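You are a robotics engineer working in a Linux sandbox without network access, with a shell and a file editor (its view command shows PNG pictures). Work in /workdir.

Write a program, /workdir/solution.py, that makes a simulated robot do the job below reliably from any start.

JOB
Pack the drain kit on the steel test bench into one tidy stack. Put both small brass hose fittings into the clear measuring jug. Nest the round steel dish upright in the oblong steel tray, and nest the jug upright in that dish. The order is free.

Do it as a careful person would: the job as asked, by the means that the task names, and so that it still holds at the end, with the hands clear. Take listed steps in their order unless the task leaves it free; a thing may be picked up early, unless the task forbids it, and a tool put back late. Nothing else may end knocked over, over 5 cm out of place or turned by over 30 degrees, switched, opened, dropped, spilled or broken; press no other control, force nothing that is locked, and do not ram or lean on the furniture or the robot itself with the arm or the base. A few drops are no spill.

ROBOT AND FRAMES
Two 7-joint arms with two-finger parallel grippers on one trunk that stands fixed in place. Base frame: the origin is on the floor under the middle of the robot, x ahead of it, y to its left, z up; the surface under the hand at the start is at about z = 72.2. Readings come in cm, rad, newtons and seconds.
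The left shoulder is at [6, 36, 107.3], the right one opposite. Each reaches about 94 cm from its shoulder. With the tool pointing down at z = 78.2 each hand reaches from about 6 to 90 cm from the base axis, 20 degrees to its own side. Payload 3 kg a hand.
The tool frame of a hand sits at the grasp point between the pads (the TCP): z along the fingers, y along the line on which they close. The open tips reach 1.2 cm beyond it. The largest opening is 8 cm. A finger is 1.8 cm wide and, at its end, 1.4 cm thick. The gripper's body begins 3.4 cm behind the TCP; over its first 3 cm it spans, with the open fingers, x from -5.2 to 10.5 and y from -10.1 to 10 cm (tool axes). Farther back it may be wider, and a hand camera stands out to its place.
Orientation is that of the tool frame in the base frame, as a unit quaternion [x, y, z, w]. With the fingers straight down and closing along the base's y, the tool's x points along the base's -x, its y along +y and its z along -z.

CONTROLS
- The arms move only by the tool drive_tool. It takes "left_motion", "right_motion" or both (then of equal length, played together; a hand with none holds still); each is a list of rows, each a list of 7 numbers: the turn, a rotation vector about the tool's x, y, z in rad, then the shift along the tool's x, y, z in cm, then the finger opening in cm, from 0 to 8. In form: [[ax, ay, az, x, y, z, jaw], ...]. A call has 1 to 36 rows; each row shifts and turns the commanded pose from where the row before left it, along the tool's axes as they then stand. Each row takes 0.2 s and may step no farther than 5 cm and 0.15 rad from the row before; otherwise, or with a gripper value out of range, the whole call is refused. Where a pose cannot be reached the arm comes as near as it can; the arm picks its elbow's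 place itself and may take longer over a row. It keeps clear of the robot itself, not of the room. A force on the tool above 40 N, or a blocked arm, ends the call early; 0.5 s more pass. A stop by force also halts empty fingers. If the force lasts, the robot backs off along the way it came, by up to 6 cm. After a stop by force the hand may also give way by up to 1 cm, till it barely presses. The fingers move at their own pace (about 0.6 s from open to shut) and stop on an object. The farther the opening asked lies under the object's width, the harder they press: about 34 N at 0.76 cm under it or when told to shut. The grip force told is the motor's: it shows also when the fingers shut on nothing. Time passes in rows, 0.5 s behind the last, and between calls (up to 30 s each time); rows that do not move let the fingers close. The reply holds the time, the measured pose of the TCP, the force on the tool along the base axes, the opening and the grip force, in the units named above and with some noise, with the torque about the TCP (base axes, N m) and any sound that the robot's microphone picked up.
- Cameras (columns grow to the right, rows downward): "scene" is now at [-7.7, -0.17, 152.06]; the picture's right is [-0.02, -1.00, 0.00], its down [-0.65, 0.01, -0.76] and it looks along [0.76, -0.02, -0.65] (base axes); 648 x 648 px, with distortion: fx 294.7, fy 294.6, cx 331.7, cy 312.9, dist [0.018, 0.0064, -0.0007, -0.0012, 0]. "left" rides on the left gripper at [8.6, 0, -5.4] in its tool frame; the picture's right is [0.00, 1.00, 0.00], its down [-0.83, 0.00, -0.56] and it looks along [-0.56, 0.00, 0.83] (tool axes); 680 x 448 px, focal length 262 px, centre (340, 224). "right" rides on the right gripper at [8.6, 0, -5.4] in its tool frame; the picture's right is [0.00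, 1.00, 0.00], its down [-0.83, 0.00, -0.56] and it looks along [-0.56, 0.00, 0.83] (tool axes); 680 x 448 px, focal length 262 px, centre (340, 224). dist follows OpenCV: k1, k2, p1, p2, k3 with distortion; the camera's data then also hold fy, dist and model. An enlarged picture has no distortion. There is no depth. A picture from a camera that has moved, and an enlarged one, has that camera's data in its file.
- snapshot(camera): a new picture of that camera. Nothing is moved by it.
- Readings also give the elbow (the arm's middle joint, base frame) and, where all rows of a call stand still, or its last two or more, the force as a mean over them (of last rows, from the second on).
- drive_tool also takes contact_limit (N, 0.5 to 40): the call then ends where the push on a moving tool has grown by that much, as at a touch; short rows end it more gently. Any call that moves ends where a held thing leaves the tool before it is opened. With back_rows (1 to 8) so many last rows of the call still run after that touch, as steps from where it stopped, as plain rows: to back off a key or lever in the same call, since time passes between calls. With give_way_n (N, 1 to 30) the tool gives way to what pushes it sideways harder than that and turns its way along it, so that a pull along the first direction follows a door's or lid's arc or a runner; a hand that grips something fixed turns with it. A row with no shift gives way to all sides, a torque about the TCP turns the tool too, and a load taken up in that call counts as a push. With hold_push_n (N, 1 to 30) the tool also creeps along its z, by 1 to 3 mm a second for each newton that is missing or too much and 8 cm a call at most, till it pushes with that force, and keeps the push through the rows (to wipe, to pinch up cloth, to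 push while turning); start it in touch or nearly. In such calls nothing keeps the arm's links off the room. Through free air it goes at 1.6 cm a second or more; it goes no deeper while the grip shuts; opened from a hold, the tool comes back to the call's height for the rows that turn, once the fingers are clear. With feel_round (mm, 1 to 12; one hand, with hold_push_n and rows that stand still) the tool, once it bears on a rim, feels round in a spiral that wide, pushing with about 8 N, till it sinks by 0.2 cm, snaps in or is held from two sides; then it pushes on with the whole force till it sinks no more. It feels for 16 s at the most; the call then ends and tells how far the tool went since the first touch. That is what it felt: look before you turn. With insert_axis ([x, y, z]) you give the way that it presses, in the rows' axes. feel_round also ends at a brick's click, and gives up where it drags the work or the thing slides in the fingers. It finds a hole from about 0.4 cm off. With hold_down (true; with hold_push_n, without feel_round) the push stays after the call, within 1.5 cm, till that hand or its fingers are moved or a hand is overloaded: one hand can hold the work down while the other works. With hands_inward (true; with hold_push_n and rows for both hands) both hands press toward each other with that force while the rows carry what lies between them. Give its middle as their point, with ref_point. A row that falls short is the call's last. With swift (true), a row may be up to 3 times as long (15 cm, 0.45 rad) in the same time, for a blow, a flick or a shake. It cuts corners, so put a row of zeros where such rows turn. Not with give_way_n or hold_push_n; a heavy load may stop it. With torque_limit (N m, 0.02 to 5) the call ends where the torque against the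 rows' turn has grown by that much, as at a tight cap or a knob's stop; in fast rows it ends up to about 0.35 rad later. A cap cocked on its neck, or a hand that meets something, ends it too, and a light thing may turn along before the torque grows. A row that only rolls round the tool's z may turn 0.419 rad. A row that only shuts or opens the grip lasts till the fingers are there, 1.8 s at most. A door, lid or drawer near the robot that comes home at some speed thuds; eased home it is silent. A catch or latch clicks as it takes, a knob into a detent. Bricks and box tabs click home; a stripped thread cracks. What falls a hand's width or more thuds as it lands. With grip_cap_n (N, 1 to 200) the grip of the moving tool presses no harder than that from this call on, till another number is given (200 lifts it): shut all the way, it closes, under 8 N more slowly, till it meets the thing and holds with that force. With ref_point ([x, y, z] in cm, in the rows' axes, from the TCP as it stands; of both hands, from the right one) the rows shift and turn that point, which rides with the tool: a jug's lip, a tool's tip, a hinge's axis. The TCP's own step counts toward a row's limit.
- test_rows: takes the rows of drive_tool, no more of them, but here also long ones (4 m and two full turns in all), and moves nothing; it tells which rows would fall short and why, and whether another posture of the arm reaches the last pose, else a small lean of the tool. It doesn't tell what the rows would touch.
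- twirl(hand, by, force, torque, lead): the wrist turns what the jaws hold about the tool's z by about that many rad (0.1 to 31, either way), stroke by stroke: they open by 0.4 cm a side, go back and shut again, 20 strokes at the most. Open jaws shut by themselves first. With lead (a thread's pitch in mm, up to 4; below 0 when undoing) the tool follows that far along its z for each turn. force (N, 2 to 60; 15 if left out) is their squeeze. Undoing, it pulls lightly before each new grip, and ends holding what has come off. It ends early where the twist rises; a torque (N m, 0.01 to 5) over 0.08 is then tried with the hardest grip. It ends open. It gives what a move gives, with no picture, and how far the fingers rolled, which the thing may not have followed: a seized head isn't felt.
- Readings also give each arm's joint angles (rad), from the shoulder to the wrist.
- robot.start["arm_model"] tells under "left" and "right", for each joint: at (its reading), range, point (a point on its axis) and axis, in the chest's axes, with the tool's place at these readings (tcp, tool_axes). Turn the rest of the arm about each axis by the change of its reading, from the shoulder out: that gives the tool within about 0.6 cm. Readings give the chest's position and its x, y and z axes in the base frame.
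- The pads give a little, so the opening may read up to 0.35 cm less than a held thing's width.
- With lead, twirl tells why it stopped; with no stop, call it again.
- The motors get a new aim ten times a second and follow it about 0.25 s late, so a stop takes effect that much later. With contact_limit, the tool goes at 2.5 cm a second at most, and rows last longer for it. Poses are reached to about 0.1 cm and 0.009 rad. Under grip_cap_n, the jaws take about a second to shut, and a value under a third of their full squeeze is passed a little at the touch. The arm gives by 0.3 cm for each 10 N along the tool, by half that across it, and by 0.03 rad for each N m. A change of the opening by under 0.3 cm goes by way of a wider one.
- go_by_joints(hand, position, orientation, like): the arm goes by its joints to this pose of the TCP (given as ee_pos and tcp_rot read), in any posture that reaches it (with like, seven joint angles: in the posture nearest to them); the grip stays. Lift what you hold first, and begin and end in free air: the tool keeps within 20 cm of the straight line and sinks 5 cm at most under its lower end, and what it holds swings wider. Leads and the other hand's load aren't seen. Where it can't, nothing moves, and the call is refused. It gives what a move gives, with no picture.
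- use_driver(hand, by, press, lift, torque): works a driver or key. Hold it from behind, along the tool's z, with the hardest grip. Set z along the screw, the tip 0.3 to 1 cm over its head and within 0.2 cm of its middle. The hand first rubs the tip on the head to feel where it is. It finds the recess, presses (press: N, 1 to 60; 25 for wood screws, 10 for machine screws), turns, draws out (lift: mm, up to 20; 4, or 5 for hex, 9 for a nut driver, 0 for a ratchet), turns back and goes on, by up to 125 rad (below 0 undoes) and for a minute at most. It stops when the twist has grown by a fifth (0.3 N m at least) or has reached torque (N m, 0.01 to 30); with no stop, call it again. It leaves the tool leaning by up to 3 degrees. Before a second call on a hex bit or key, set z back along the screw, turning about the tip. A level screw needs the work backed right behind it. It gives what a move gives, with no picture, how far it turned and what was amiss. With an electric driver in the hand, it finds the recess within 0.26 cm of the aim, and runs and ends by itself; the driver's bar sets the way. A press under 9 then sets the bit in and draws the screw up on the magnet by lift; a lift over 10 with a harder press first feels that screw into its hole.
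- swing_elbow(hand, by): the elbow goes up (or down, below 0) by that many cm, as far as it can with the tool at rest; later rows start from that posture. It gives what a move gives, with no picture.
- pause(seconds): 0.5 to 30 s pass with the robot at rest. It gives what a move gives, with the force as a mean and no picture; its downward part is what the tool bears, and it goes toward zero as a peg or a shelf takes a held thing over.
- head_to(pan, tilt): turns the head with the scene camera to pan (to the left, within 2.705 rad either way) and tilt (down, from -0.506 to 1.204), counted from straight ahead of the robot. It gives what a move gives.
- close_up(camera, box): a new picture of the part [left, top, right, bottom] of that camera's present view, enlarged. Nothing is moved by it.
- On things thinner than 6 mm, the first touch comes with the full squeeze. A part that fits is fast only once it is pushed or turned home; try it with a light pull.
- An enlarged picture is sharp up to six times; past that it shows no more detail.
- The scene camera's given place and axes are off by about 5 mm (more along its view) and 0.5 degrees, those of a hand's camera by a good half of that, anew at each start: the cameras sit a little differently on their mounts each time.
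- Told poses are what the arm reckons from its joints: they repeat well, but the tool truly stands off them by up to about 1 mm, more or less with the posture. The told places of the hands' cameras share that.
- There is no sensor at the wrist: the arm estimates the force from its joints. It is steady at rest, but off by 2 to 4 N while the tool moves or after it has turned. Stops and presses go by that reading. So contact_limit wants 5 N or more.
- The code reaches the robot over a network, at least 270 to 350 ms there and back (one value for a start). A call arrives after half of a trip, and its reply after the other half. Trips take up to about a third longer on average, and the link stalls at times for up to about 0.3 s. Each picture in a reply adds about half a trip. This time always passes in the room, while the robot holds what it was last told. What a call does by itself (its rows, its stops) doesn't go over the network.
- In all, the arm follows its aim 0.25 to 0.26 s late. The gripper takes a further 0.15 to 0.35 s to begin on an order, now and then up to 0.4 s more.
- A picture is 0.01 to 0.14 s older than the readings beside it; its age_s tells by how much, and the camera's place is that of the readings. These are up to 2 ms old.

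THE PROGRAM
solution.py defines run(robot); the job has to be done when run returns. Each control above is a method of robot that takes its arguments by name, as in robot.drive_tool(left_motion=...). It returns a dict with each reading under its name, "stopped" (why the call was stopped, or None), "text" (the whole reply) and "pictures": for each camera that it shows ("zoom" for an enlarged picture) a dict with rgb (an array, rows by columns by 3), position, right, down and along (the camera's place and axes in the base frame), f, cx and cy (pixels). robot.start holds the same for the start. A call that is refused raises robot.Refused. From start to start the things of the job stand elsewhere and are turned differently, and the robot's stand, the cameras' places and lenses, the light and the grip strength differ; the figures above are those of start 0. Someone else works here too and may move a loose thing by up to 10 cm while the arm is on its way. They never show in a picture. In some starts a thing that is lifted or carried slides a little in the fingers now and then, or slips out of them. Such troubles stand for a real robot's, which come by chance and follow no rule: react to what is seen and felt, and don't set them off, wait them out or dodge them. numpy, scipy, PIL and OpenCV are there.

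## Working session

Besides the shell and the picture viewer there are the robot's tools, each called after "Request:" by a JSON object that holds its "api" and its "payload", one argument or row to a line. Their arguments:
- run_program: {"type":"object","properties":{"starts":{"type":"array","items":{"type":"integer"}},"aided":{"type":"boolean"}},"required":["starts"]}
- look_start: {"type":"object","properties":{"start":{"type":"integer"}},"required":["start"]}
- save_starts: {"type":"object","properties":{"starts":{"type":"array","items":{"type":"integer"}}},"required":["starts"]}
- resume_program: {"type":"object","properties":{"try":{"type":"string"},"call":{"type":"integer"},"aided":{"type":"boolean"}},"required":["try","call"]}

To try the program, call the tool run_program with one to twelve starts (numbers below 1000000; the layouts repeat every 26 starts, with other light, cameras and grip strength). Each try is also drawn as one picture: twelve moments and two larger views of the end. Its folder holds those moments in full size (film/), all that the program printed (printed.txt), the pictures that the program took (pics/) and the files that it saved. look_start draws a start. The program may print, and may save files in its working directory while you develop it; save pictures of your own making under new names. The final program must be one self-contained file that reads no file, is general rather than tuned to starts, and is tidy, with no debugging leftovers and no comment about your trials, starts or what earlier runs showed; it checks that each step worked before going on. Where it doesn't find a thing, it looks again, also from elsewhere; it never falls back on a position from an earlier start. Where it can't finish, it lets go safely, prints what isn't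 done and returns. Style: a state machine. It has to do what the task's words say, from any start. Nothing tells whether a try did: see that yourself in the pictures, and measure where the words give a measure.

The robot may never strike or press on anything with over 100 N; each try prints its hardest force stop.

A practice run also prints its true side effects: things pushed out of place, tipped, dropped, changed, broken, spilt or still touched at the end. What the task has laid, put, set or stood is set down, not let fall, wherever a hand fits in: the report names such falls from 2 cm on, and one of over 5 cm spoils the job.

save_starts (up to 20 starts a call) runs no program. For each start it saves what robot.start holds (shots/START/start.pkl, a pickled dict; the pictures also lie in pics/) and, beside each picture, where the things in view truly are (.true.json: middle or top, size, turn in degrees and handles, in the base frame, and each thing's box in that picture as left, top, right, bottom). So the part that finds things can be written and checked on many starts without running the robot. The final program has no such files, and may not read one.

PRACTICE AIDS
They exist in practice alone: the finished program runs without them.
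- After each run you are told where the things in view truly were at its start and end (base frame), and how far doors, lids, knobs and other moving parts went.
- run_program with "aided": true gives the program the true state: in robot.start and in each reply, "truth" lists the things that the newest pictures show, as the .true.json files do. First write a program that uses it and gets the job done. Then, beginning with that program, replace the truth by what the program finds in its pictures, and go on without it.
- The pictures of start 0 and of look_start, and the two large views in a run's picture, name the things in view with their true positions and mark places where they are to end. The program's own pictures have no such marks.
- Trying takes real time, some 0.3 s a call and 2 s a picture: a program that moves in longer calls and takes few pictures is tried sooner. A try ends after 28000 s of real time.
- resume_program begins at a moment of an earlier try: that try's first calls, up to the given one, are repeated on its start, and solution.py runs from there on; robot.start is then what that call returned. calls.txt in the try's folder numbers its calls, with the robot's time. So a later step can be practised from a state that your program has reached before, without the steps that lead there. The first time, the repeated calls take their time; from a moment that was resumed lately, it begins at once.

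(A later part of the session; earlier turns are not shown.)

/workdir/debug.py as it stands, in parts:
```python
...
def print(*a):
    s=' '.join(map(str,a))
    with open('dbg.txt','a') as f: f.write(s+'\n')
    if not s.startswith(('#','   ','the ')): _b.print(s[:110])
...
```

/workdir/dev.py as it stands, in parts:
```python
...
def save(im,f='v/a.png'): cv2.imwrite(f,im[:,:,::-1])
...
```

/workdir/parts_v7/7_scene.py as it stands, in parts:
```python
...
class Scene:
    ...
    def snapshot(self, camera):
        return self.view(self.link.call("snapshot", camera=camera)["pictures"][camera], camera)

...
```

```bash
cd /workdir && tail -32 runs/043_start106/dbg.txt | cut -c1-230; echo ------; tail -28 runs/043_start108/dbg.txt | cut -c1-230; echo -----; cat runs/042_start106/printed.txt; echo; cat runs/042_start108/printed.txt; ls runs/042_start106 runs/042_start106/pics | head -150
```

```text
#162 t339 grasp left cost 1.3 [71.85 26.81 75.54] lean 18 yaw 48 jaw 3.0 j5 0.0
#164 t345 lift gap 0.53 F [-0.9  3.8  2.5] at [71.89 26.93 75.62]
   #166 in hand dish sh 0.53 seen 0.78 [67.14 31.31 75.44] y1 t6.3 err [0.05 0.14 0.03] truetilt 6 gap 0.43
#166 t347 carry left cost 0.6 [87.77 28.01 77.84] lean 23 yaw -145 jaw 1.6 j5 0.2
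   #170 elbow left [-0.154, 1.107, 0.342, 1.194, -0.246, 0.513, -2.433]
   #171 in hand dish sh 0.82 seen 0.79 [91.63 22.26 77.63] y168 t0.1 err [ 0.14  0.06 -0.07] truetilt 0 gap 0.43
   #172 confirm tray True sh 0.76 seen 0.37 [91.6  22.03 72.2 ] y175 t0.0 err [0.1  0.13 0.  ] truetilt 0 dyaw -0.2
#172 t362 perch left cost 0.7 [87.73 27.73 77.81] lean 23 yaw -145 jaw 1.6 j5 0.2
   #174 perch sh 0.82/0.67 seen 0.37 rel [-0.   -0.09  6.48] tilt 0.1 true [ 0.01 -0.1   6.5 ] tilt 0 cam [ -0.13 -11.56  14.45] trayh -0.03
#176 t368 release gap 0.43 F [ 0.7 -1.2 -1.5] at [87.69 27.65 77.84]
   #179 confirm dish True sh 0.72 seen 1.00 [91.52 21.98 74.47] y168 t0.7 err [ 0.05  0.08 -0.03] truetilt 0
#179 t373 choose gap 1.63 F [ 1.1 -0.8 -1.8] at [82.83 29.98 90.62]
the left hand takes the jug to the dish
#179 t373 approach left cost 1.7 [67.17 -1.51 84.69] lean 13 yaw 179 jaw 3.0 j5 -0.1
   #182 confirm jug True sh 0.38 seen 1.00 [67.07 -7.22 72.2 ] y176 t0.0 err [-0.13 -0.02  0.  ] truetilt 0 dyaw -0.6
   #183 in jug 2 area 20.0 mid [0.16 0.24] true [array([-0.32,  1.98]), array([ 0.9 , -1.55])]
#183 t380 close_in gap 3.05 F [ 1.  -0.8 -0.5] at [64.26 -0.38 98.49]
   #185 confirm jug True sh 0.33 seen 0.81 [67.1  -7.04 72.2 ] y177 t0.0 err [-0.1   0.16  0.  ] truetilt 0 dyaw -0.1
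#185 t387 grasp left cost 1.5 [67.45 -1.45 84.69] lean 13 yaw 177 jaw 3.0 j5 -0.1
#187 t393 lift gap 0.48 F [ 1.  -1.3  1.3] at [67.42 -1.42 84.7 ]
   #189 in hand jug sh 0.67 seen 0.79 [67.29 -6.51 74.14] y178 t2.2 err [0.19 0.29 0.04] truetilt 1 dyaw 5.0 gap 0.46
#189 t395 carry left cost 0.7 [87.79 26.66 90.17] lean 13 yaw -137 jaw 2.2 j5 -0.1
   #192 in hand jug sh 0.59 seen 0.78 [91.55 22.58 80.74] y-141 t0.3 err [0.05 0.28 0.04] truetilt 0 dyaw 1.3 gap 0.46
   #193 confirm dish True sh 0.63 seen 1.00 [91.51 22.   74.42] y175 t0.2 err [ 0.02  0.1  -0.08] truetilt 0
#193 t402 set_down left cost 0.6 [87.64 26.6  90.08] lean 13 yaw -137 jaw 2.2 j5 -0.1
   touch True [-2.1, -3.0, -2.5, -2.8, -2.2, -2.9, -2.5, 0.0]
#202 t420 release gap 0.46 F [2.  0.5 0.5] at [87.78 26.62 90.27]
   #205 confirm dish True sh 0.81 seen 1.00 [91.43 22.03 74.53] y175 t0.5 err [-0.07  0.15  0.03] truetilt 0
   #206 confirm jug True sh 0.57 seen 1.00 [91.53 22.23 75.86] y-141 t0.6 err [-0.07  0.03 -0.04] truetilt 0 dyaw 1.0
#206 t424 choose gap 2.16 F [ 0.1 -1.1 -0.2] at [ 84.66  25.92 103.8 ]
#206 t424 wind_up 
The drain kit is packed.
------
#118 t285 carry left cost 1.2 [85.21  7.21 77.47] lean 20 yaw -121 jaw 1.6 j5 0.1
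   #121 in hand dish sh 0.76 seen 0.69 [90.77  3.54 77.57] y-33 t0.3 err [-0.04  0.04 -0.03] truetilt 1 gap 0.39
   #122 confirm tray True sh 0.86 seen 0.45 [90.34  3.42 72.2 ] y52 t0.0 err [-0.06  0.12  0.  ] truetilt 0 dyaw 0.9
#122 t291 perch left cost 1.2 [84.76  7.13 77.49] lean 20 yaw -121 jaw 1.6 j5 0.1
   #124 perch sh 0.77/0.84 seen 0.43 rel [0.   0.01 6.58] tilt 0.3 true [0.  0.  6.5] tilt 0 cam [ 7.87  9.64 12.5 ] trayh -0.12
#126 t299 release gap 0.39 F [-1.4  1.1  0.1] at [84.77  7.09 77.61]
   #129 confirm dish True sh 0.83 seen 1.00 [90.39  3.49 74.54] y52 t0.1 err [-0.    0.19  0.04] truetilt 0
#129 t303 choose gap 1.61 F [0.3 0.6 0. ] at [80.89  9.65 90.69]
the left hand takes the jug to the dish
#129 t303 approach left cost 6.2 [ 59.2  -10.58  84.93] lean 24 yaw -49 jaw 3.0 j5 -0.1
   #132 confirm jug True sh 0.60 seen 1.00 [63.19 -6.67 72.2 ] y-50 t0.0 err [-0.21  0.13  0.  ] truetilt 0 dyaw -0.5
   #133 in jug 1 area 10.0 mid [ 0.07 -0.1 ] true [array([-1.25,  1.16]), array([ 1.25, -1.16])]
#133 t310 close_in gap 2.99 F [-1.1  1.3 -0.3] at [54.65 -7.02 97.7 ]
   #135 confirm jug True sh 0.60 seen 0.76 [63.19 -6.62 72.2 ] y-51 t0.0 err [-0.21  0.18  0.  ] truetilt 0 dyaw -0.9
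#135 t318 grasp left cost 7.1 [ 58.87 -10.18  84.93] lean 24 yaw -52 jaw 3.0 j5 0.0
#137 t324 lift gap 0.48 F [ 1.7 -0.1  0. ] at [ 58.91 -10.21  84.92]
   #139 in hand jug sh 0.74 seen 0.54 [62.86 -6.75 76.24] y-51 t1.1 err [-0.24  0.15  0.14] truetilt 1 dyaw -1.9 gap 0.46
#139 t326 carry left cost 1.3 [85.15  1.39 88.45] lean 25 yaw -68 jaw 2.2 j5 0.3
   #142 in hand jug sh 0.52 seen 0.62 [90.07  3.57 80.08] y-65 t0.7 err [-0.13  0.07 -0.32] truetilt 1 dyaw -2.7 gap 0.46
   #143 confirm dish True sh 0.41 seen 0.78 [90.16  3.57 74.6 ] y35 t6.7 err [-0.11  0.06  0.08] truetilt 0
#143 t332 set_down left cost 1.2 [84.98  1.26 89.26] lean 24 yaw -68 jaw 2.2 j5 0.3
   touch True [-3.0, -2.9, -2.8, -2.4, -2.1, -2.8, -2.2, -2.3, -2.4, -1.9, -2.6, -2.0, -0.6, 2.4]
#158 t361 release gap 0.46 F [ 0.2 -0.5  2.8] at [85.03  1.36 88.79]
   #161 confirm dish True sh 0.74 seen 1.00 [90.41  3.4  74.56] y52 t0.1 err [0.   0.1  0.06] truetilt 0
   #162 confirm jug True sh 0.56 seen 1.00 [90.02  3.88 76.04] y-69 t0.3 err [-0.18  0.18  0.14] truetilt 0 dyaw -6.6
#162 t366 choose gap 2.16 F [ 0.7 -0.9 -0.2] at [ 81.66   5.93 101.38]
#162 t366 wind_up 
The drain kit is packed.
-----
the left hand takes the fitting to the jug
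carry: the left arm stopped: stopped in row 19 (left hand): the held thing left the tool; the commanded pose is now the measured one
the left hand takes the fitting to the jug
lift: the left arm stopped: stopped in row 10 (left hand): the held thing left the tool; the commanded pose is now the measured one
the left hand takes the fitting to the jug
carry: the left arm stopped: stopped in row 21 (left hand): the held thing left the tool; the commanded pose is now the measured one
the left hand takes the fitting to the jug
the left hand takes the fitting to the jug
the right hand takes the fitting to the jug
the right hand takes the fitting to the jug
the left hand takes the dish to the tray
the left hand takes the jug to the dish
the left hand takes the jug to the dish
the left hand takes the jug to the dish
The drain kit is packed.

the right hand takes the fitting to the jug
the right hand takes the jug to the side
the right hand takes the fitting to the jug
slide_out: the right arm stopped: stopped in row 17 (right hand): the held thing left the tool; the commanded pose is now the measured one
the right hand takes the fitting to the jug
the left hand takes the dish to the tray
the left hand takes the jug to the dish
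choose: no hand can get at the vessel that comes next
The drain kit is packed.
runs/042_start106:
calls.txt
film
film.png
pics
printed.txt
solution.py

runs/042_start106/pics:
000_left.json
000_left.png
000_right.json
000_right.png
000_scene.json
000_scene.png
007_left.json
007_left.png
008_right.json
008_right.png
009_zoom.json
009_zoom.png
011_zoom.json
011_zoom.png
012_zoom.json
012_zoom.png
019_left.json
019_left.png
020_zoom.json
020_zoom.png
023_left.json
023_left.png
024_zoom.json
024_zoom.png
042_left.json
042_left.png
043_right.json
043_right.png
044_zoom.json
044_zoom.png
045_zoom.json
045_zoom.png
047_zoom.json
047_zoom.png
054_left.json
054_left.png
055_zoom.json
055_zoom.png
058_left.json
058_left.png
059_zoom.json
059_zoom.png
074_left.json
074_left.png
075_right.json
075_right.png
076_zoom.json
076_zoom.png
077_zoom.json
077_zoom.png
078_zoom.json
078_zoom.png
084_left.json
084_left.png
085_zoom.json
085_zoom.png
088_left.json
088_left.png
089_zoom.json
089_zoom.png
104_left.json
104_left.png
105_right.json
105_right.png
106_zoom.json
106_zoom.png
107_zoom.json
107_zoom.png
108_zoom.json
108_zoom.png
115_left.json
115_left.png
116_zoom.json
116_zoom.png
118_left.json
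118_left.png
140_left.json
140_left.png
141_zoom.json
141_zoom.png
145_left.json
145_left.png
146_zoom.json
146_zoom.png
149_left.json
149_left.png
150_zoom.json
150_zoom.png
157_zoom.json
157_zoom.png
161_left.json
161_left.png
175_right.json
175_right.png
176_zoom.json
176_zoom.png
178_right.json
178_right.png
179_zoom.json
179_zoom.png
199_right.json
199_right.png
200_zoom.json
200_zoom.png
204_right.json
204_right.png
205_zoom.json
205_zoom.png
208_right.json
208_right.png
209_zoom.json
209_zoom.png
215_zoom.json
215_zoom.png
220_right.json
220_right.png
232_zoom.json
232_zoom.png
234_zoom.json
234_zoom.png
238_zoom.json
238_zoom.png
244_zoom.json
244_zoom.png
245_zoom.json
245_zoom.png
247_left.json
247_left.png
252_zoom.json
252_zoom.png
255_zoom.json
255_zoom.png
256_left.json
256_left.png
259_zoom.json
259_zoom.png
263_zoom.json
263_zoom.png
266_zoom.json
266_zoom.png
267_zoom.json
```

```bash
cd /workdir && cat runs/043_start109/dbg.txt | cut -c1-200 | head -150
```

```text
#0 t0 first_look [array([-0.05,  0.23, -0.18]), array([-0.05,  0.09,  0.22])]
   #0 bench sh 0.38 seen 1.74 [ 45.9  -13.11  72.2 ] y-0 t0.0
#0 t0 survey 
   #6 bench sh 0.53 seen 1.48 [ 45.83 -14.16  72.2 ] y-0 t0.0
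   #7 confirm dish True sh 0.93 seen 1.00 [81.31 39.16 72.2 ] y-0 t0.0 err [ 0.01 -0.04  0.  ] truetilt 0
   #8 confirm tray True sh 0.91 seen 1.00 [65.59 13.89 72.2 ] y73 t0.0 err [ 0.09 -0.11  0.  ] truetilt 0 dyaw 0.0
   #9 confirm jug True sh 0.55 seen 0.67 [56.86 -4.07 72.2 ] y-91 t0.0 err [-0.14  0.23  0.  ] truetilt 0 dyaw -0.7
   fittings [(array([50.55, 14.71]), 'union err [-0.05 -0.19] dyaw 21 tilt 0'), (array([ 57.04, -26.18]), 'nipple err [-0.46  0.22] dyaw 17 tilt 0')] doubtful 0 clutter 1435
#9 t11 choose 
the right hand takes the fitting to the jug
#9 t11 approach right cost 0.2 [50.55 14.71 74.  ] lean 0 yaw 150 jaw 5.2 j5 -0.0
   #15 fitting U sh 0.65 seen 1.00 [50.6  15.04] union err [-0.    0.14] dyaw -0 tilt 0
#15 t36 close_in gap 5.2 F [-0.8  0.1  1.2] at [50.59 14.67 87.98]
   #16 MOVED brass hose union [50.6, 14.9, 73.7] -> [54.0, 21.3, 73.7] tilt 0
   #18 fitting U sh 0.55 seen 1.00 [53.88 21.51] union err [-0.12  0.21] dyaw -0 tilt 0
#19 t52 approach right cost 0.7 [50.6  15.04 74.  ] lean 0 yaw -171 jaw 5.2 j5 -0.0
   #23 fitting U sh 0.67 seen 1.00 [53.91 21.54] union err [-0.09  0.24] dyaw -0 tilt 0
#23 t54 approach right cost 1.6 [53.91 21.54 74.  ] lean 0 yaw -179 jaw 5.2 j5 -0.0
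   #28 fitting U sh 0.54 seen 1.00 [53.96 21.56] union err [-0.04  0.26] dyaw 1 tilt 0
#28 t59 close_in gap 5.2 F [-0.2 -0.4 -0.1] at [53.87 21.52 87.95]
   #31 fitting U sh 0.51 seen 1.01 [53.91 21.56] union err [-0.09  0.26] dyaw 0 tilt 0
#31 t66 grasp right cost 1.6 [53.91 21.56 74.  ] lean 0 yaw -178 jaw 5.2 j5 -0.0
#33 t73 lift gap 3.37 F [-0.5  0.4 -1.1] at [53.89 21.53 73.99]
#34 t74 carry right cost 0.0 [57.24 -2.51 84.3 ] lean 0 yaw 76 jaw 4.2 j5 0.0
   #38 confirm jug True sh 0.33 seen 0.89 [56.97 -4.27 72.2 ] y-89 t0.0 err [-0.03  0.03  0.  ] truetilt 0 dyaw 1.5
#38 t84 drop_in right cost 0.0 [57.34 -2.72 84.3 ] lean 0 yaw 77 jaw 4.2 j5 0.0
   #42 in jug 1 area 9.8 mid [-1.87  0.33] true [array([-1.69,  0.44]), array([22.11, -0.06])]
#42 t93 choose gap 4.17 F [-0.5 -1.2 -0.1] at [57.31 -2.78 98.26]
the right hand takes the jug to the side
#42 t93 approach right cost 0.0 [62.57 -4.13 84.45] lean 4 yaw 91 jaw 3.0 j5 0.0
   #45 confirm jug True sh 0.64 seen 1.00 [57.06 -4.19 72.2 ] y-92 t0.0 err [0.06 0.11 0.  ] truetilt 0 dyaw -1.5
#45 t104 close_in gap 2.97 F [-1.6  1.2  1. ] at [63.51 -4.05 98.46]
   #47 confirm jug True sh 0.57 seen 0.92 [57.08 -4.27 72.2 ] y-90 t0.0 err [0.08 0.03 0.  ] truetilt 0 dyaw -0.1
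#47 t110 grasp right cost 0.0 [62.68 -4.42 84.45] lean 4 yaw 88 jaw 3.0 j5 0.0
#49 t116 lift gap 0.46 F [-0.1 -1.9  0.7] at [62.7  -4.35 84.34]
   #51 in hand jug sh 0.66 seen 0.60 [57.29 -4.28 76.19] y-90 t0.4 err [ 0.09  0.02 -0.01] truetilt 0 dyaw 0.6 gap 0.46
#51 t118 carry right cost 2.5 [59.37 -7.95 84.28] lean 4 yaw -47 jaw 2.2 j5 0.0
   #54 in hand jug sh 0.62 seen 0.60 [63.02 -3.91 75.26] y137 t0.9 err [-0.38  0.09  0.06] truetilt 0 dyaw 1.5 gap 0.46
#54 t126 set_down right cost 2.3 [59.5  -8.14 84.22] lean 5 yaw -46 jaw 2.2 j5 0.0
   touch True [-2.1, -1.9, -2.1, -2.1, -1.9, -2.6, -2.9, -2.6, -1.5, 1.1]
#65 t145 release gap 0.46 F [ 0.7 -0.6  1.6] at [59.53 -8.2  84.38]
   #68 confirm jug True sh 0.69 seen 1.00 [63.46 -4.24 72.2 ] y132 t0.0 err [-0.24  0.16  0.  ] truetilt 0 dyaw -2.2
#68 t149 choose gap 2.16 F [-0.1 -0.3 -1.6] at [58.57 -8.8  98.1 ]
the left hand takes the fitting to the jug
#68 t149 approach left cost 8.7 [ 57.4  -24.76  74.78] lean 35 yaw -30 jaw 8.0 j5 -0.3
   #71 elbow right [0.23, -0.565, -0.131, 2.704, 0.045, 0.941, 0.552]
   #73 elbow right [-0.077, -0.7, -0.326, 2.66, -0.133, 1.115, -0.065]
   #75 elbow right [-0.51, -0.689, -0.188, 2.618, -0.063, 1.19, -0.518]
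   #77 elbow right [-0.726, -0.834, -0.222, 2.653, -0.15, 1.311, -0.815]
   #79 elbow right [-0.923, -0.862, -0.122, 2.676, -0.096, 1.326, -0.974]
   #82 elbow left [0.255, -0.693, 0.061, 2.791, -0.021, 0.908, 0.246]
   #84 elbow left [0.599, 0.618, 0.309, 1.806, -1.218, 0.361, 1.365]
   #87 fitting N sh 0.60 seen 1.00 [ 57.67 -26.49] nipple err [ 0.17 -0.09] dyaw -0 tilt 0
#87 t185 choose gap 8.0 F [ 0.6 -0.6 -0.3] at [ 50.45 -20.75  86.23]
the right hand takes the fitting to the jug
#87 t185 approach right cost 10.9 [ 57.95 -24.73  75.1 ] lean 60 yaw 133 jaw 8.0 j5 -1.3
   #90 elbow left [0.272, -0.799, -0.269, 2.677, -0.367, 1.285, 0.222]
   #92 elbow left [-0.166, -1.004, -0.199, 2.735, -0.171, 1.405, -0.246]
   #95 elbow right [-0.094, 0.328, 0.925, 2.402, -1.391, 1.37, -0.532]
   #98 fitting N sh 0.53 seen 1.00 [ 57.52 -26.41] nipple err [ 0.02 -0.01] dyaw 0 tilt 0
#98 t225 close_in gap 7.99 F [-0.4 -1.1  0.3] at [ 47.96 -13.87  83.58]
   #101 fitting N sh 0.63 seen 1.00 [ 57.46 -26.27] nipple err [-0.04  0.13] dyaw -0 tilt 0
#101 t234 grasp right cost 10.3 [ 57.74 -24.51  75.1 ] lean 60 yaw 133 jaw 8.0 j5 -1.3
   #103 MOVED brass hose nipple [57.5, -26.4, 73.9] -> [58.8, -25.5, 74.0] tilt 1
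#103 t241 slide_out gap 2.95 F [ 0.9  0.2 -0.3] at [ 57.79 -24.52  75.04]
#105 t246 set_down right cost 6.0 [ 52.2  -18.91  75.04] lean 60 yaw 133 jaw 4.2 j5 -1.3
   touch True [-0.9, -0.6, -0.8, -1.0, -0.7, -0.3, 0.4, 0.4, 0.6, 2.2]
#116 t263 release gap 2.95 F [-0.4  0.3  2.6] at [ 52.2  -18.91  75.06]
   #120 fitting N sh 0.46 seen 1.00 [ 53.14 -19.79] nipple err [-0.06  0.01] dyaw -0 tilt 0
#120 t267 choose gap 4.25 F [-0.5  0.1 -0.2] at [ 47.48 -13.87  78.99]
the left hand takes the fitting to the jug
#120 t267 approach left cost 0.4 [ 53.14 -19.79  74.  ] lean 0 yaw -47 jaw 5.2 j5 0.0
   #127 fitting N sh 0.48 seen 1.00 [ 53.17 -19.83] nipple err [-0.03 -0.03] dyaw 0 tilt 0
#127 t285 close_in gap 5.2 F [0.5 0.6 2.7] at [ 53.15 -19.87  88.  ]
   #130 fitting N sh 0.61 seen 1.00 [ 53.18 -19.85] nipple err [-0.02 -0.05] dyaw -0 tilt 0
#130 t292 grasp left cost 0.4 [ 53.18 -19.85  74.  ] lean 0 yaw -47 jaw 5.2 j5 0.0
#132 t299 lift gap 2.98 F [ 0.2  0.1 -0.6] at [ 53.14 -19.88  73.91]
lift: the left arm stopped: stopped in row 9 (left hand): the held thing left the tool; the commanded pose is now the measured one
#133 t302 recover gap 0.0 F [-1.7  0.4  0.4] at [ 53.14 -19.84  80.4 ]
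#136 t306 survey 
   #139 elbow left [-0.229, -0.993, -0.162, 2.738, -0.131, 1.389, -0.293]
   #143 bench sh 0.54 seen 1.06 [ 45.94 -14.15  72.2 ] y-0 t0.0
   #144 confirm dish True sh 0.93 seen 1.00 [81.32 39.18 72.2 ] y-0 t0.0 err [ 0.02 -0.02  0.  ] truetilt 0
   #145 confirm tray True sh 0.92 seen 1.00 [65.57 13.86 72.2 ] y73 t0.0 err [ 0.07 -0.14  0.  ] truetilt 0 dyaw 0.2
   #146 confirm jug True sh 0.69 seen 1.00 [63.45 -4.26 72.2 ] y132 t0.0 err [-0.25  0.14  0.  ] truetilt 0 dyaw -1.7
   fittings [(array([ 52.36, -20.19]), 'nipple err [-0.24  0.01] dyaw 17 tilt 0')] doubtful 0 clutter 926
#146 t320 choose 
the left hand takes the fitting to the jug
#146 t320 approach left cost 2.3 [ 52.36 -20.19  74.  ] lean 0 yaw -20 jaw 5.2 j5 0.0
   #152 fitting N sh 0.40 seen 1.00 [ 52.59 -20.2 ] nipple err [-0.01  0.  ] dyaw -0 tilt 0
#152 t341 close_in gap 5.17 F [-0.4 -0.2 -0.3] at [ 52.36 -20.13  88.06]
   #155 fitting N sh 0.57 seen 1.00 [ 52.62 -20.22] nipple err [ 0.02 -0.02] dyaw -0 tilt 0
#155 t349 grasp left cost 2.9 [ 52.62 -20.22  74.  ] lean 0 yaw -7 jaw 5.2 j5 0.0
#157 t356 lift gap 3.38 F [-1.7 -0.9 -0.6] at [ 52.62 -20.24  73.89]
#158 t359 carry left cost 0.0 [63.23 -2.67 84.3 ] lean 0 yaw -82 jaw 4.2 j5 0.0
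   #161 elbow left [0.284, 0.644, 0.372, 1.627, -0.281, 0.918, -0.67]
   #162 confirm jug True sh 0.67 seen 0.80 [63.69 -4.1  72.2 ] y134 t0.0 err [-0.01  0.3   0.  ] truetilt 0 dyaw 0.4
#162 t367 drop_in left cost 0.1 [63.46 -2.52 84.3 ] lean 0 yaw -82 jaw 4.2 j5 0.0
   #166 in jug 2 area 17.9 mid [-0.79 -0.09] true [array([-1.77,  0.34]), array([ 1.43, -1.12])]
#166 t376 choose gap 4.2 F [ 0.  -0.4 -0.1] at [63.53 -2.46 98.24]
the left hand takes the dish to the tray
#166 t376 approach left cost 0.4 [74.42 39.19 75.3 ] lean 13 yaw 90 jaw 3.0 j5 0.0
   #170 confirm dish True sh 0.90 seen 1.00 [81.51 39.14 72.2 ] y-0 t0.0 err [ 0.21 -0.06  0.  ] truetilt 0
#170 t388 close_in gap 3.0 F [-1.1  0.8  0.3] at [71.23 39.22 88.95]
   #172 confirm dish True sh 0.89 seen 0.92 [81.49 39.16 72.2 ] y-0 t0.0 err [ 0.19 -0.04  0.  ] truetilt 0
#172 t395 grasp left cost 0.5 [74.59 39.17 75.3 ] lean 13 yaw 90 jaw 3.0 j5 0.0
#174 t401 lift gap 0.55 F [-1.3  0.7  3.2] at [74.66 39.28 75.42]
   #176 in hand dish sh 0.79 seen 0.73 [81.25 38.9  75.48] y-2 t6.5 err [ 0.19 -0.03  0.07] truetilt 7 gap 0.42
#176 t403 carry left cost 0.4 [59.64 17.67 77.43] lean 19 yaw 60 jaw 1.6 j5 0.4
carry: the left arm stopped: stopped in row 9 (left hand): the held thing left the tool; the commanded pose is now the measured one
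#178 t407 recover gap 0.0 F [-1.  -1.5 -0.8] at [69.88 32.35 80.63]
#181 t411 survey 
   #184 elbow left [-0.314, -0.993, -0.093, 2.747, -0.079, 1.381, -0.353]
   #188 bench sh 0.41 seen 1.57 [ 45.84 -13.84  72.2 ] y-0 t0.0
   #189 confirm dish True sh 0.93 seen 1.00 [80.9  37.83 72.2 ] y-0 t0.0 err [0.   0.03 0.  ] truetilt 0
   #190 confirm tray True sh 0.88 seen 1.00 [65.55 14.47 72.2 ] y73 t0.0 err [0.05 0.47 0.  ] truetilt 0 dyaw 0.1
   #191 confirm jug True sh 0.61 seen 0.94 [63.53 -4.17 72.2 ] y133 t0.0 err [-0.27  0.13  0.  ] truetilt 0 dyaw -0.2
   fittings [] doubtful 0 clutter 1694
#191 t422 choose 
the left hand takes the dish to the tray
#191 t422 approach left cost 0.4 [74.   37.83 75.3 ] lean 13 yaw -90 jaw 3.0 j5 0.0
   #196 confirm dish True sh 0.88 seen 1.00 [80.99 38.   72.2 ] y-0 t0.0 err [0.09 0.2  0.  ] truetilt 0
#196 t440 close_in gap 3.0 F [ 1.1 -0.2 -0.2] at [70.79 37.84 88.95]
   #198 confirm dish True sh 0.74 seen 0.93 [80.97 37.98 72.2 ] y-0 t0.0 err [0.07 0.18 0.  ] truetilt 0
#198 t446 grasp left cost 0.4 [74.07 37.99 75.3 ] lean 13 yaw -90 jaw 3.0 j5 0.0
#200 t452 lift gap 0.39 F [-0.1  2.4  2.9] at [74.24 38.11 75.46]
   #202 in hand dish sh 0.69 seen 0.79 [80.76 37.64 74.21] y-2 t6.8 err [0.01 0.14 0.1 ] truetilt 7 gap 0.26
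#202 t454 carry left cost 0.4 [58.37 14.82 78.57] lean 20 yaw -90 jaw 1.6 j5 -0.5
   #205 in hand dish sh 0.76 seen 0.80 [65.75 14.39 77.51] y-2 t0.5 err [0.04 0.1  0.01] truetilt 0 gap 0.26
   #206 confirm tray True sh 0.84 seen 0.42 [65.57 14.15 72.2 ] y73 t0.0 err [0.07 0.15 0.  ] truetilt 0 dyaw 0.4
#206 t461 perch left cost 0.4 [58.32 14.46 78.69] lean 20 yaw -90 jaw 1.6 j5 -0.5
   #208 perch sh 0.78/0.81 seen 0.40 rel [-0.04  0.03  6.44] tilt 0.3 true [0.  0.  6.4] tilt 1 cam [ 5.92 11.22 13.64] trayh -0.06
#210 t468 release gap 0.26 F [-0.1  0.3 -1.7] at [58.41 14.48 78.67]
   #213 confirm dish True sh 0.87 seen 1.00 [65.59 14.23 74.54] y73 t0.2 err [-0.01  0.22  0.04] truetilt 0
#213 t472 choose gap 1.56 F [ 0.4  0.2 -0.8] at [53.8  14.56 91.87]
the right hand takes the jug to the dish
#213 t472 approach right cost 0.0 [67.64 -0.37 84.45] lean 4 yaw -47 jaw 3.0 j5 -0.0
   #216 elbow left [0.815, -0.295, -0.534, 2.649, -0.206, 0.604, -0.695]
   #218 elbow left [0.141, -0.583, -0.049, 2.766, 0.148, 0.871, -0.782]
   #222 elbow right [-0.438, -0.63, 0.138, 2.618, 0.086, 1.176, -0.124]
   #225 confirm jug True sh 0.63 seen 1.00 [63.63 -4.01 72.2 ] y133 t0.0 err [-0.17  0.29  0.  ] truetilt 0 dyaw -0.3
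   #226 in jug 2 area 14.6 mid [-1.16  0.27] true [array([-1.78,  0.28]), array([ 1.46, -1.07])]
#226 t498 close_in gap 3.05 F [-0.1  0.1  0.1] at [68.38  0.29 98.46]
   #228 confirm jug True sh 0.57 seen 0.83 [63.64 -4.07 72.2 ] y135 t0.0 err [-0.16  0.23  0.  ] truetilt 0 dyaw 2.3
#228 t505 grasp right cost 0.0 [67.75 -0.27 84.45] lean 4 yaw -47 jaw 3.0 j5 -0.0
#230 t511 lift gap 0.46 F [1.  0.2 1. ] at [67.83 -0.28 84.4 ]
   #232 in hand jug sh 0.67 seen 0.61 [63.69 -3.8  76.28] y130 t0.9 err [-0.21  0.3   0.18] truetilt 1 dyaw -1.6 gap 0.46
#232 t513 carry right cost 0.0 [60.12 13.12 88.  ] lean 5 yaw 103 jaw 2.2 j5 -0.0
   #235 elbow right [0.51, 0.698, 0.302, 1.466, -0.283, 0.946, -0.895]
   #236 in hand jug sh 0.59 seen 0.69 [65.64 14.59 79.97] y-85 t1.4 err [-0.06  0.09  0.07] truetilt 2 dyaw 3.3 gap 0.28
```

```bash
cd /workdir && grep -n "" runs/042_start106/calls.txt | sed -n '205,330p' | cut -c1-150; ls runs/042_start106/pics | tail -50 | grep png
```

```text
205:205 503.3 s drive_tool
206:206 505.7 s drive_tool
207:207 507.6 s swing_elbow
208:208 507.9 s close_up
209:209 508.9 s close_up
210:210 510.5 s drive_tool
211:211 510.8 s snapshot
212:212 513.1 s drive_tool
213:213 514.1 s drive_tool
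214:214 515.8 s drive_tool
215:215 518.6 s drive_tool
216:216 518.9 s close_up
217:217 521.2 s test_rows
218:218 526.8 s drive_tool
219:219 527.1 s close_up
220:220 527.6 s snapshot
221:221 533.7 s drive_tool
222:222 534.0 s close_up
223:223 538.3 s drive_tool
224:224 539.7 s drive_tool
225:225 541.5 s drive_tool
226:226 541.8 s close_up
227:227 543.0 s test_rows
228:228 548.6 s drive_tool
229:229 548.9 s close_up
230:230 549.9 s close_up
231:231 553.1 s drive_tool
232:232 554.7 s drive_tool
233:233 556.3 s drive_tool
234:234 557.9 s drive_tool
235:235 559.5 s drive_tool
236:236 561.1 s drive_tool
237:237 562.8 s drive_tool
238:238 564.4 s drive_tool
239:239 566.0 s drive_tool
240:240 567.6 s drive_tool
241:241 569.0 s drive_tool
242:242 571.8 s drive_tool
243:243 572.1 s close_up
244:244 573.2 s close_up
245:245 574.9 s test_rows
246:246 577.2 s drive_tool
247:247 577.5 s close_up
248:248 578.0 s snapshot
249:249 584.1 s drive_tool
250:250 584.5 s close_up
251:251 588.7 s drive_tool
252:252 590.2 s drive_tool
253:253 592.2 s drive_tool
254:254 592.5 s close_up
255:255 593.8 s test_rows
256:256 596.2 s drive_tool
257:257 596.5 s close_up
258:258 597.5 s close_up
259:259 601.2 s drive_tool
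260:260 603.0 s drive_tool
261:261 604.6 s drive_tool
262:262 606.2 s drive_tool
263:263 607.8 s drive_tool
264:264 609.4 s drive_tool
265:265 611.0 s drive_tool
266:266 612.6 s drive_tool
267:267 614.2 s drive_tool
268:268 615.8 s drive_tool
269:269 617.4 s drive_tool
270:270 619.7 s drive_tool
271:271 622.5 s drive_tool
272:272 622.8 s close_up
273:273 624.1 s close_up
274:274 625.8 s test_rows
275:275 628.5 s drive_tool
276:276 628.9 s close_up
277:277 629.4 s snapshot
278:278 635.5 s drive_tool
279:279 635.8 s close_up
280:280 640.2 s drive_tool
281:281 641.6 s drive_tool
282:282 643.4 s drive_tool
283:283 643.7 s close_up
284:284 644.9 s test_rows
285:285 647.3 s drive_tool
286:286 647.6 s close_up
287:287 648.7 s close_up
288:288 652.5 s drive_tool
289:289 654.2 s drive_tool
290:290 655.8 s drive_tool
291:291 657.4 s drive_tool
292:292 659.0 s drive_tool
293:293 660.6 s drive_tool
294:294 662.2 s drive_tool
295:295 663.8 s drive_tool
296:296 665.4 s drive_tool
297:297 667.0 s drive_tool
298:298 668.7 s drive_tool
299:299 671.0 s drive_tool
300:300 673.8 s drive_tool
301:301 674.1 s close_up
302:302 675.3 s close_up
303:303 675.9 s test_rows
304:304 680.4 s drive_tool
305:305 681.6 s swing_elbow
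306:306 683.3 s drive_tool
307:307 684.8 s swing_elbow
308:308 686.0 s drive_tool
309:309 687.1 s swing_elbow
252_zoom.png
255_zoom.png
256_left.png
259_zoom.png
263_zoom.png
266_zoom.png
267_zoom.png
281_zoom.png
282_zoom.png
285_zoom.png
286_left.png
288_zoom.png
292_zoom.png
296_zoom.png
297_zoom.png
311_zoom.png
312_zoom.png
316_zoom.png
317_left.png
319_zoom.png
323_zoom.png
326_zoom.png
327_zoom.png
342_zoom.png
343_zoom.png
```

View /workdir/runs/042_start106/film.png

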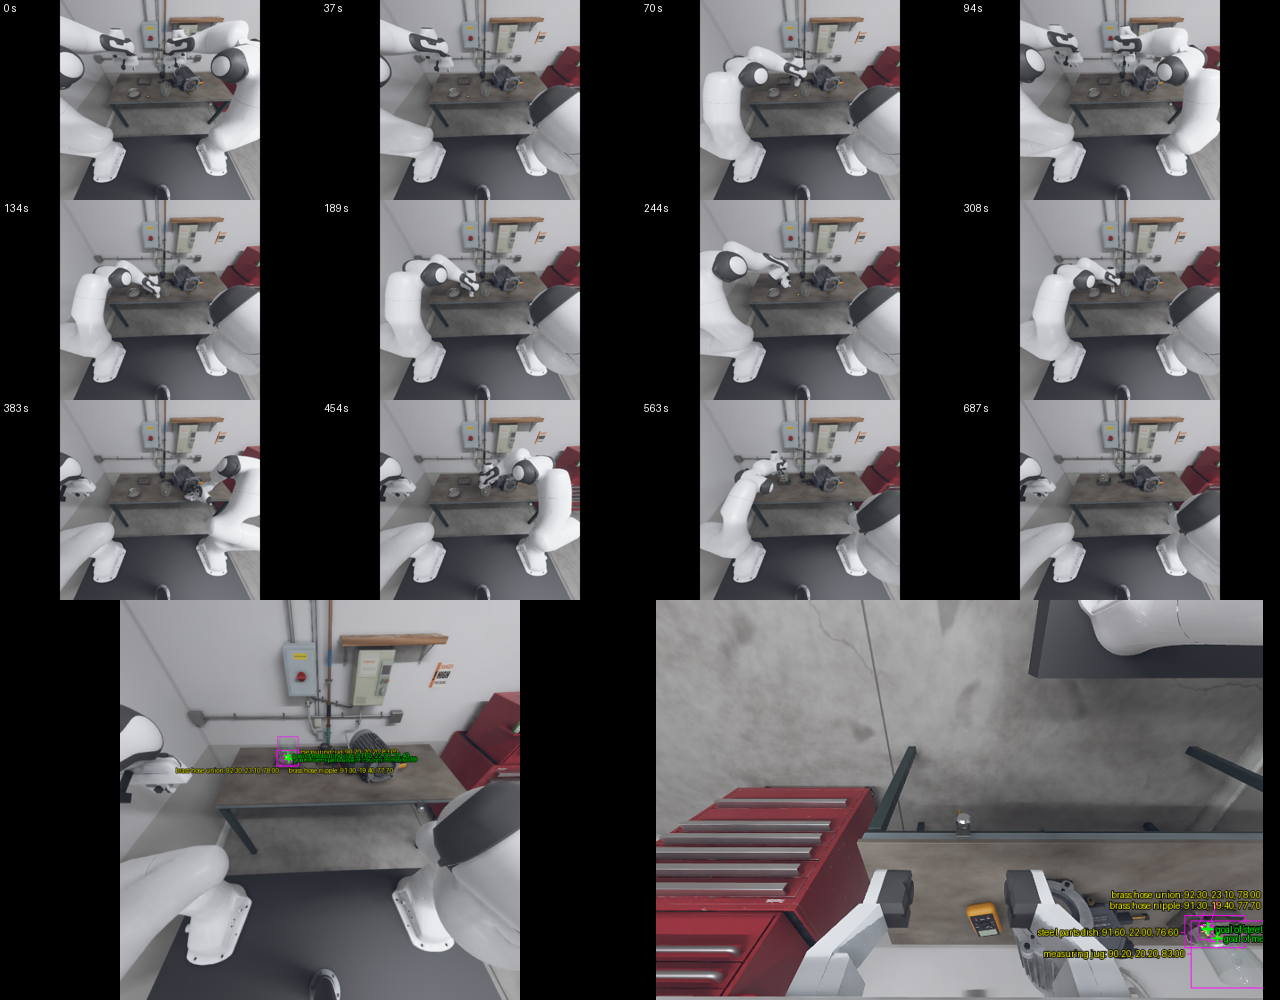

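```bash
cd /workdir && python - <<'E'
from PIL import Image
import glob
fs=['256_left','281_zoom','282_zoom','286_left','311_zoom','312_zoom','317_left','342_zoom','343_zoom']
W=Image.new('RGB',(1500,1200))
for i,f in enumerate(fs):
    im=Image.open(f'runs/042_start106/pics/{f}.png').convert('RGB'); im.thumbnail((500,400)); W.paste(im,((i%3)*500,(i//3)*400))
W.save('v/a.png')
E
cp solution.py sol_dbg.py
cat > solution.py <<'E'
def run(robot):
    r=robot.snapshot(camera='left')
    for t in r['truth']:
        print({k:v for k,v in t.items() if k in('name','centre','top','yaw','tilt')})
    print(r['left_ee_pos'] if 'left_ee_pos' in r else robot.start['left_ee_pos'])
E
```

```text
(no output)
```

View /workdir/v/a.png

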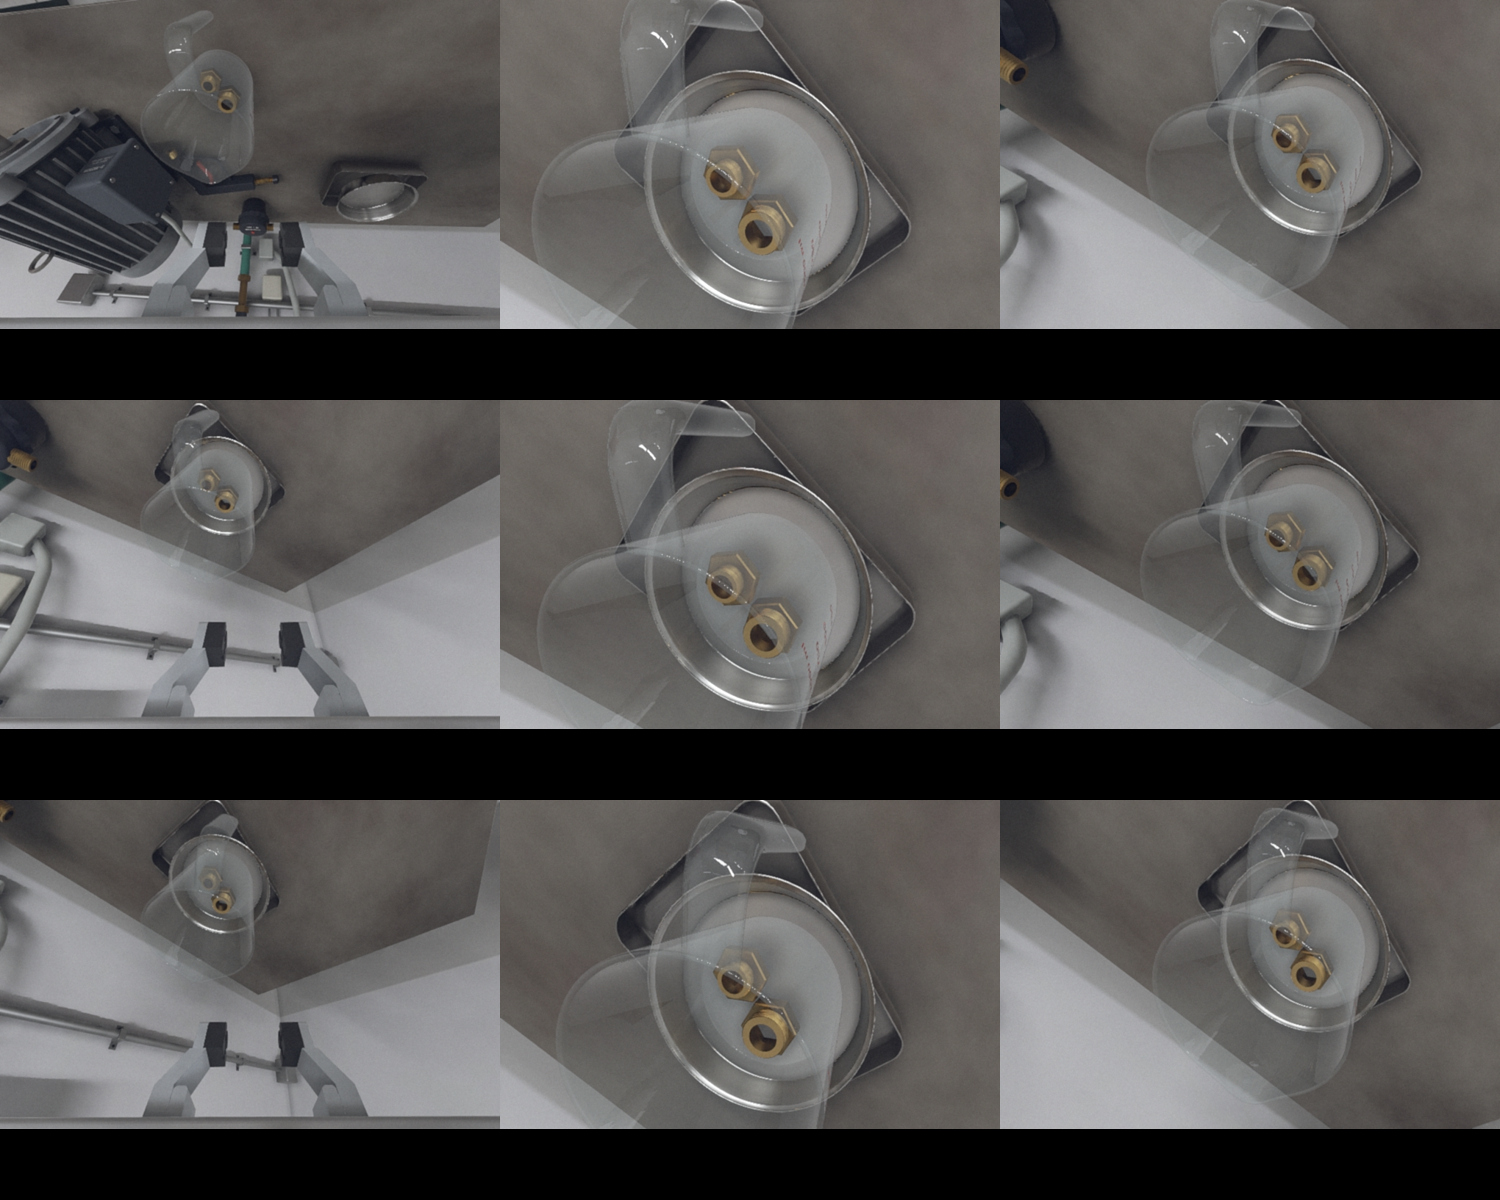

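Request:
{"api": "resume_program", "payload": {
  "try": "042_start106",
  "call": 230,
  "aided": true
}}

```text
start 106: the program ran to its end; ended at 551 s after 1 calls; force stops 0; side effects: jug is still touched; picture: runs/044_start106/film.png
truly, at the start (base frame, cm): brass hose nipple middle [66.0, -37.1, 73.9], turned -134.0 degrees; jug top [67.2, -7.2, 72.6], turned 177.0 degrees; brass hose union middle [62.7, 14.7, 73.7], turned 87.0 degrees; steel parts dish middle [66.9, 31.7, 74.3], turned -16.0 degrees; drip tray top [91.5, 21.9, 72.6], turned 175.0 degrees; measuring jug middle [65.7, -7.1, 79.4], turned 177.0 degrees; parts dish top [66.9, 31.7, 73.6], turned -16.0 degrees; motor shaft middle [67.8, -39.4, 83.5], turned to 0.0 degrees (shut 0.0, open 360.0); black spray gun middle [85.3, -9.7, 73.8], turned -80.0 degrees
truly, at the end (base frame, cm): brass hose nipple middle [91.2, 20.0, 82.2], turned -103.0 degrees; jug top [91.6, 21.8, 80.5], turned -143.0 degrees; brass hose union middle [92.2, 23.7, 82.1], turned -104.0 degrees; steel parts dish middle [91.6, 22.0, 76.6], turned 152.0 degrees; drip tray top [91.5, 21.9, 72.6], turned 175.0 degrees; measuring jug middle [90.4, 20.7, 87.3], turned -143.0 degrees; parts dish top [91.6, 22.0, 75.9], turned 152.0 degrees; steel drip tray middle [91.5, 21.9, 73.9], turned 175.0 degrees; black filter housing middle [102.0, -4.4, 76.6], turned -90.0 degrees; drive isolator middle [108.6, 8.9, 120.9], turned to 0.0 degrees (shut 0.0, open 90.0); black spray gun middle [85.3, -9.7, 73.8], turned -80.0 degrees
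truly, parts that move: motor shaft turns from 0 (shut) to 360 (open) degrees: 0 at the start, 0 to 0 on the way, 0 at the end; drive isolator turns from 0 (shut) to 90 (open) degrees: 0 at the start, 0 to 0 on the way, 0 at the end
{'name': 'brass hose nipple', 'centre': [91.2, 20.0, 82.2], 'yaw': -103.0, 'tilt': 2}
{'name': 'jug', 'top': [91.6, 21.8, 80.5], 'yaw': -143.0}
{'name': 'brass hose union', 'centre': [92.2, 23.7, 82.1], 'yaw': -104.0, 'tilt': 2}
{'name': 'steel parts dish', 'centre': [91.6, 22.0, 76.6], 'yaw': 152.0, 'tilt': 0}
{'name': 'drip tray', 'top': [91.5, 21.9, 72.6], 'yaw': 175.0}
{'name': 'measuring jug', 'centre': [90.4, 20.6, 87.3], 'yaw': -143.0, 'tilt': 2}
{'name': 'parts dish', 'top': [91.6, 22.0, 75.9], 'yaw': 152.0}
{'name': 'steel drip tray', 'centre': [91.5, 21.9, 73.9], 'yaw': 175.0, 'tilt': 0}
{'name': 'black filter housing', 'centre': [102.0, -4.4, 76.6], 'yaw': -90.0, 'tilt': 0}
{'name': 'drive isolator', 'centre': [108.6, 8.9, 120.9]}
{'name': 'black spray gun', 'centre': [85.3, -9.7, 73.8], 'yaw': -80.0, 'tilt': 0}
[87.78, 25.59, 93.01]
```

Request:
{"api": "resume_program", "payload": {
  "try": "042_start106",
  "call": 240,
  "aided": true
}}

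```text
start 106: the program ran to its end; ended at 568 s after 1 calls; force stops 0; side effects: jug is still touched; picture: runs/045_start106/film.png
truly, at the start (base frame, cm): brass hose nipple middle [66.0, -37.1, 73.9], turned -134.0 degrees; jug top [67.2, -7.2, 72.6], turned 177.0 degrees; brass hose union middle [62.7, 14.7, 73.7], turned 87.0 degrees; steel parts dish middle [66.9, 31.7, 74.3], turned -16.0 degrees; drip tray top [91.5, 21.9, 72.6], turned 175.0 degrees; measuring jug middle [65.7, -7.1, 79.4], turned 177.0 degrees; parts dish top [66.9, 31.7, 73.6], turned -16.0 degrees; motor shaft middle [67.8, -39.4, 83.5], turned to 0.0 degrees (shut 0.0, open 360.0); black spray gun middle [85.3, -9.7, 73.8], turned -80.0 degrees
truly, at the end (base frame, cm): brass hose nipple middle [91.3, 19.5, 78.1], turned -103.0 degrees; jug top [91.8, 21.2, 76.3], turned -143.0 degrees; brass hose union middle [92.4, 23.2, 77.8], turned -104.0 degrees; steel parts dish middle [91.6, 22.0, 76.6], turned 152.0 degrees; drip tray top [91.5, 21.9, 72.6], turned 175.0 degrees; measuring jug middle [90.6, 20.4, 83.2], turned -143.0 degrees; parts dish top [91.6, 22.0, 75.9], turned 152.0 degrees; steel drip tray middle [91.5, 21.9, 73.9], turned 175.0 degrees; black filter housing middle [102.0, -4.4, 76.6], turned -90.0 degrees; drive isolator middle [108.6, 8.9, 120.9], turned to 0.0 degrees (shut 0.0, open 90.0); black spray gun middle [85.3, -9.7, 73.8], turned -80.0 degrees
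truly, parts that move: motor shaft turns from 0 (shut) to 360 (open) degrees: 0 at the start, 0 to 0 on the way, 0 at the end; drive isolator turns from 0 (shut) to 90 (open) degrees: 0 at the start, 0 to 0 on the way, 0 at the end
{'name': 'brass hose nipple', 'centre': [91.3, 19.5, 78.1], 'yaw': -103.0, 'tilt': 0}
{'name': 'jug', 'top': [91.8, 21.2, 76.3], 'yaw': -143.0}
{'name': 'brass hose union', 'centre': [92.4, 23.2, 77.8], 'yaw': -104.0, 'tilt': 0}
{'name': 'steel parts dish', 'centre': [91.6, 22.0, 76.6], 'yaw': 152.0, 'tilt': 0}
{'name': 'drip tray', 'top': [91.5, 21.9, 72.6], 'yaw': 175.0}
{'name': 'measuring jug', 'centre': [90.6, 20.4, 83.2], 'yaw': -143.0, 'tilt': 0}
{'name': 'parts dish', 'top': [91.6, 22.0, 75.9], 'yaw': 152.0}
{'name': 'steel drip tray', 'centre': [91.5, 21.9, 73.9], 'yaw': 175.0, 'tilt': 0}
{'name': 'black filter housing', 'centre': [102.0, -4.4, 76.6], 'yaw': -90.0, 'tilt': 0}
{'name': 'drive isolator', 'centre': [108.6, 8.9, 120.9]}
{'name': 'black spray gun', 'centre': [85.3, -9.7, 73.8], 'yaw': -80.0, 'tilt': 0}
[88.01, 25.51, 88.72]
```

Request:
{"api": "resume_program", "payload": {
  "try": "042_start106",
  "call": 244,
  "aided": true
}}

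```text
start 106: the program ran to its end; ended at 574 s after 1 calls; force stops 0; side effects: none; picture: runs/046_start106/film.png
truly, at the start (base frame, cm): brass hose nipple middle [66.0, -37.1, 73.9], turned -134.0 degrees; jug top [67.2, -7.2, 72.6], turned 177.0 degrees; brass hose union middle [62.7, 14.7, 73.7], turned 87.0 degrees; steel parts dish middle [66.9, 31.7, 74.3], turned -16.0 degrees; drip tray top [91.5, 21.9, 72.6], turned 175.0 degrees; measuring jug middle [65.7, -7.1, 79.4], turned 177.0 degrees; parts dish top [66.9, 31.7, 73.6], turned -16.0 degrees; motor shaft middle [67.8, -39.4, 83.5], turned to 0.0 degrees (shut 0.0, open 360.0); black spray gun middle [85.3, -9.7, 73.8], turned -80.0 degrees
truly, at the end (base frame, cm): brass hose nipple middle [91.2, 19.2, 77.7], turned -103.0 degrees; jug top [91.6, 21.4, 76.3], turned -143.0 degrees; brass hose union middle [92.2, 22.9, 78.0], turned -103.0 degrees; steel parts dish middle [91.6, 21.9, 76.6], turned 152.0 degrees; drip tray top [91.5, 21.9, 72.6], turned 175.0 degrees; measuring jug middle [90.3, 19.5, 82.9], turned -143.0 degrees; parts dish top [91.6, 22.0, 76.0], turned 152.0 degrees; steel drip tray middle [91.5, 21.9, 73.9], turned 175.0 degrees; drive isolator middle [108.6, 8.9, 120.9], turned to 0.0 degrees (shut 0.0, open 90.0); black filter housing middle [102.0, -4.4, 76.6], turned -90.0 degrees
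truly, parts that move: motor shaft turns from 0 (shut) to 360 (open) degrees: 0 at the start, 0 to 0 on the way, 0 at the end; drive isolator turns from 0 (shut) to 90 (open) degrees: 0 at the start, 0 to 0 on the way, 0 at the end
{'name': 'brass hose nipple', 'centre': [91.2, 19.2, 77.7], 'yaw': -103.0, 'tilt': 9}
{'name': 'jug', 'top': [91.6, 21.4, 76.3], 'yaw': -143.0}
{'name': 'brass hose union', 'centre': [92.2, 22.9, 78.0], 'yaw': -103.0, 'tilt': 9}
{'name': 'steel parts dish', 'centre': [91.6, 21.9, 76.6], 'yaw': 152.0, 'tilt': 9}
{'name': 'drip tray', 'top': [91.5, 21.9, 72.6], 'yaw': 175.0}
{'name': 'measuring jug', 'centre': [90.3, 19.5, 82.9], 'yaw': -143.0, 'tilt': 9}
{'name': 'parts dish', 'top': [91.6, 22.0, 76.0], 'yaw': 152.0}
{'name': 'steel drip tray', 'centre': [91.5, 21.9, 73.9], 'yaw': 175.0, 'tilt': 0}
{'name': 'drive isolator', 'centre': [108.6, 8.9, 120.9]}
{'name': 'black filter housing', 'centre': [102.0, -4.4, 76.6], 'yaw': -90.0, 'tilt': 0}
[85.14, 24.82, 102.31]
```

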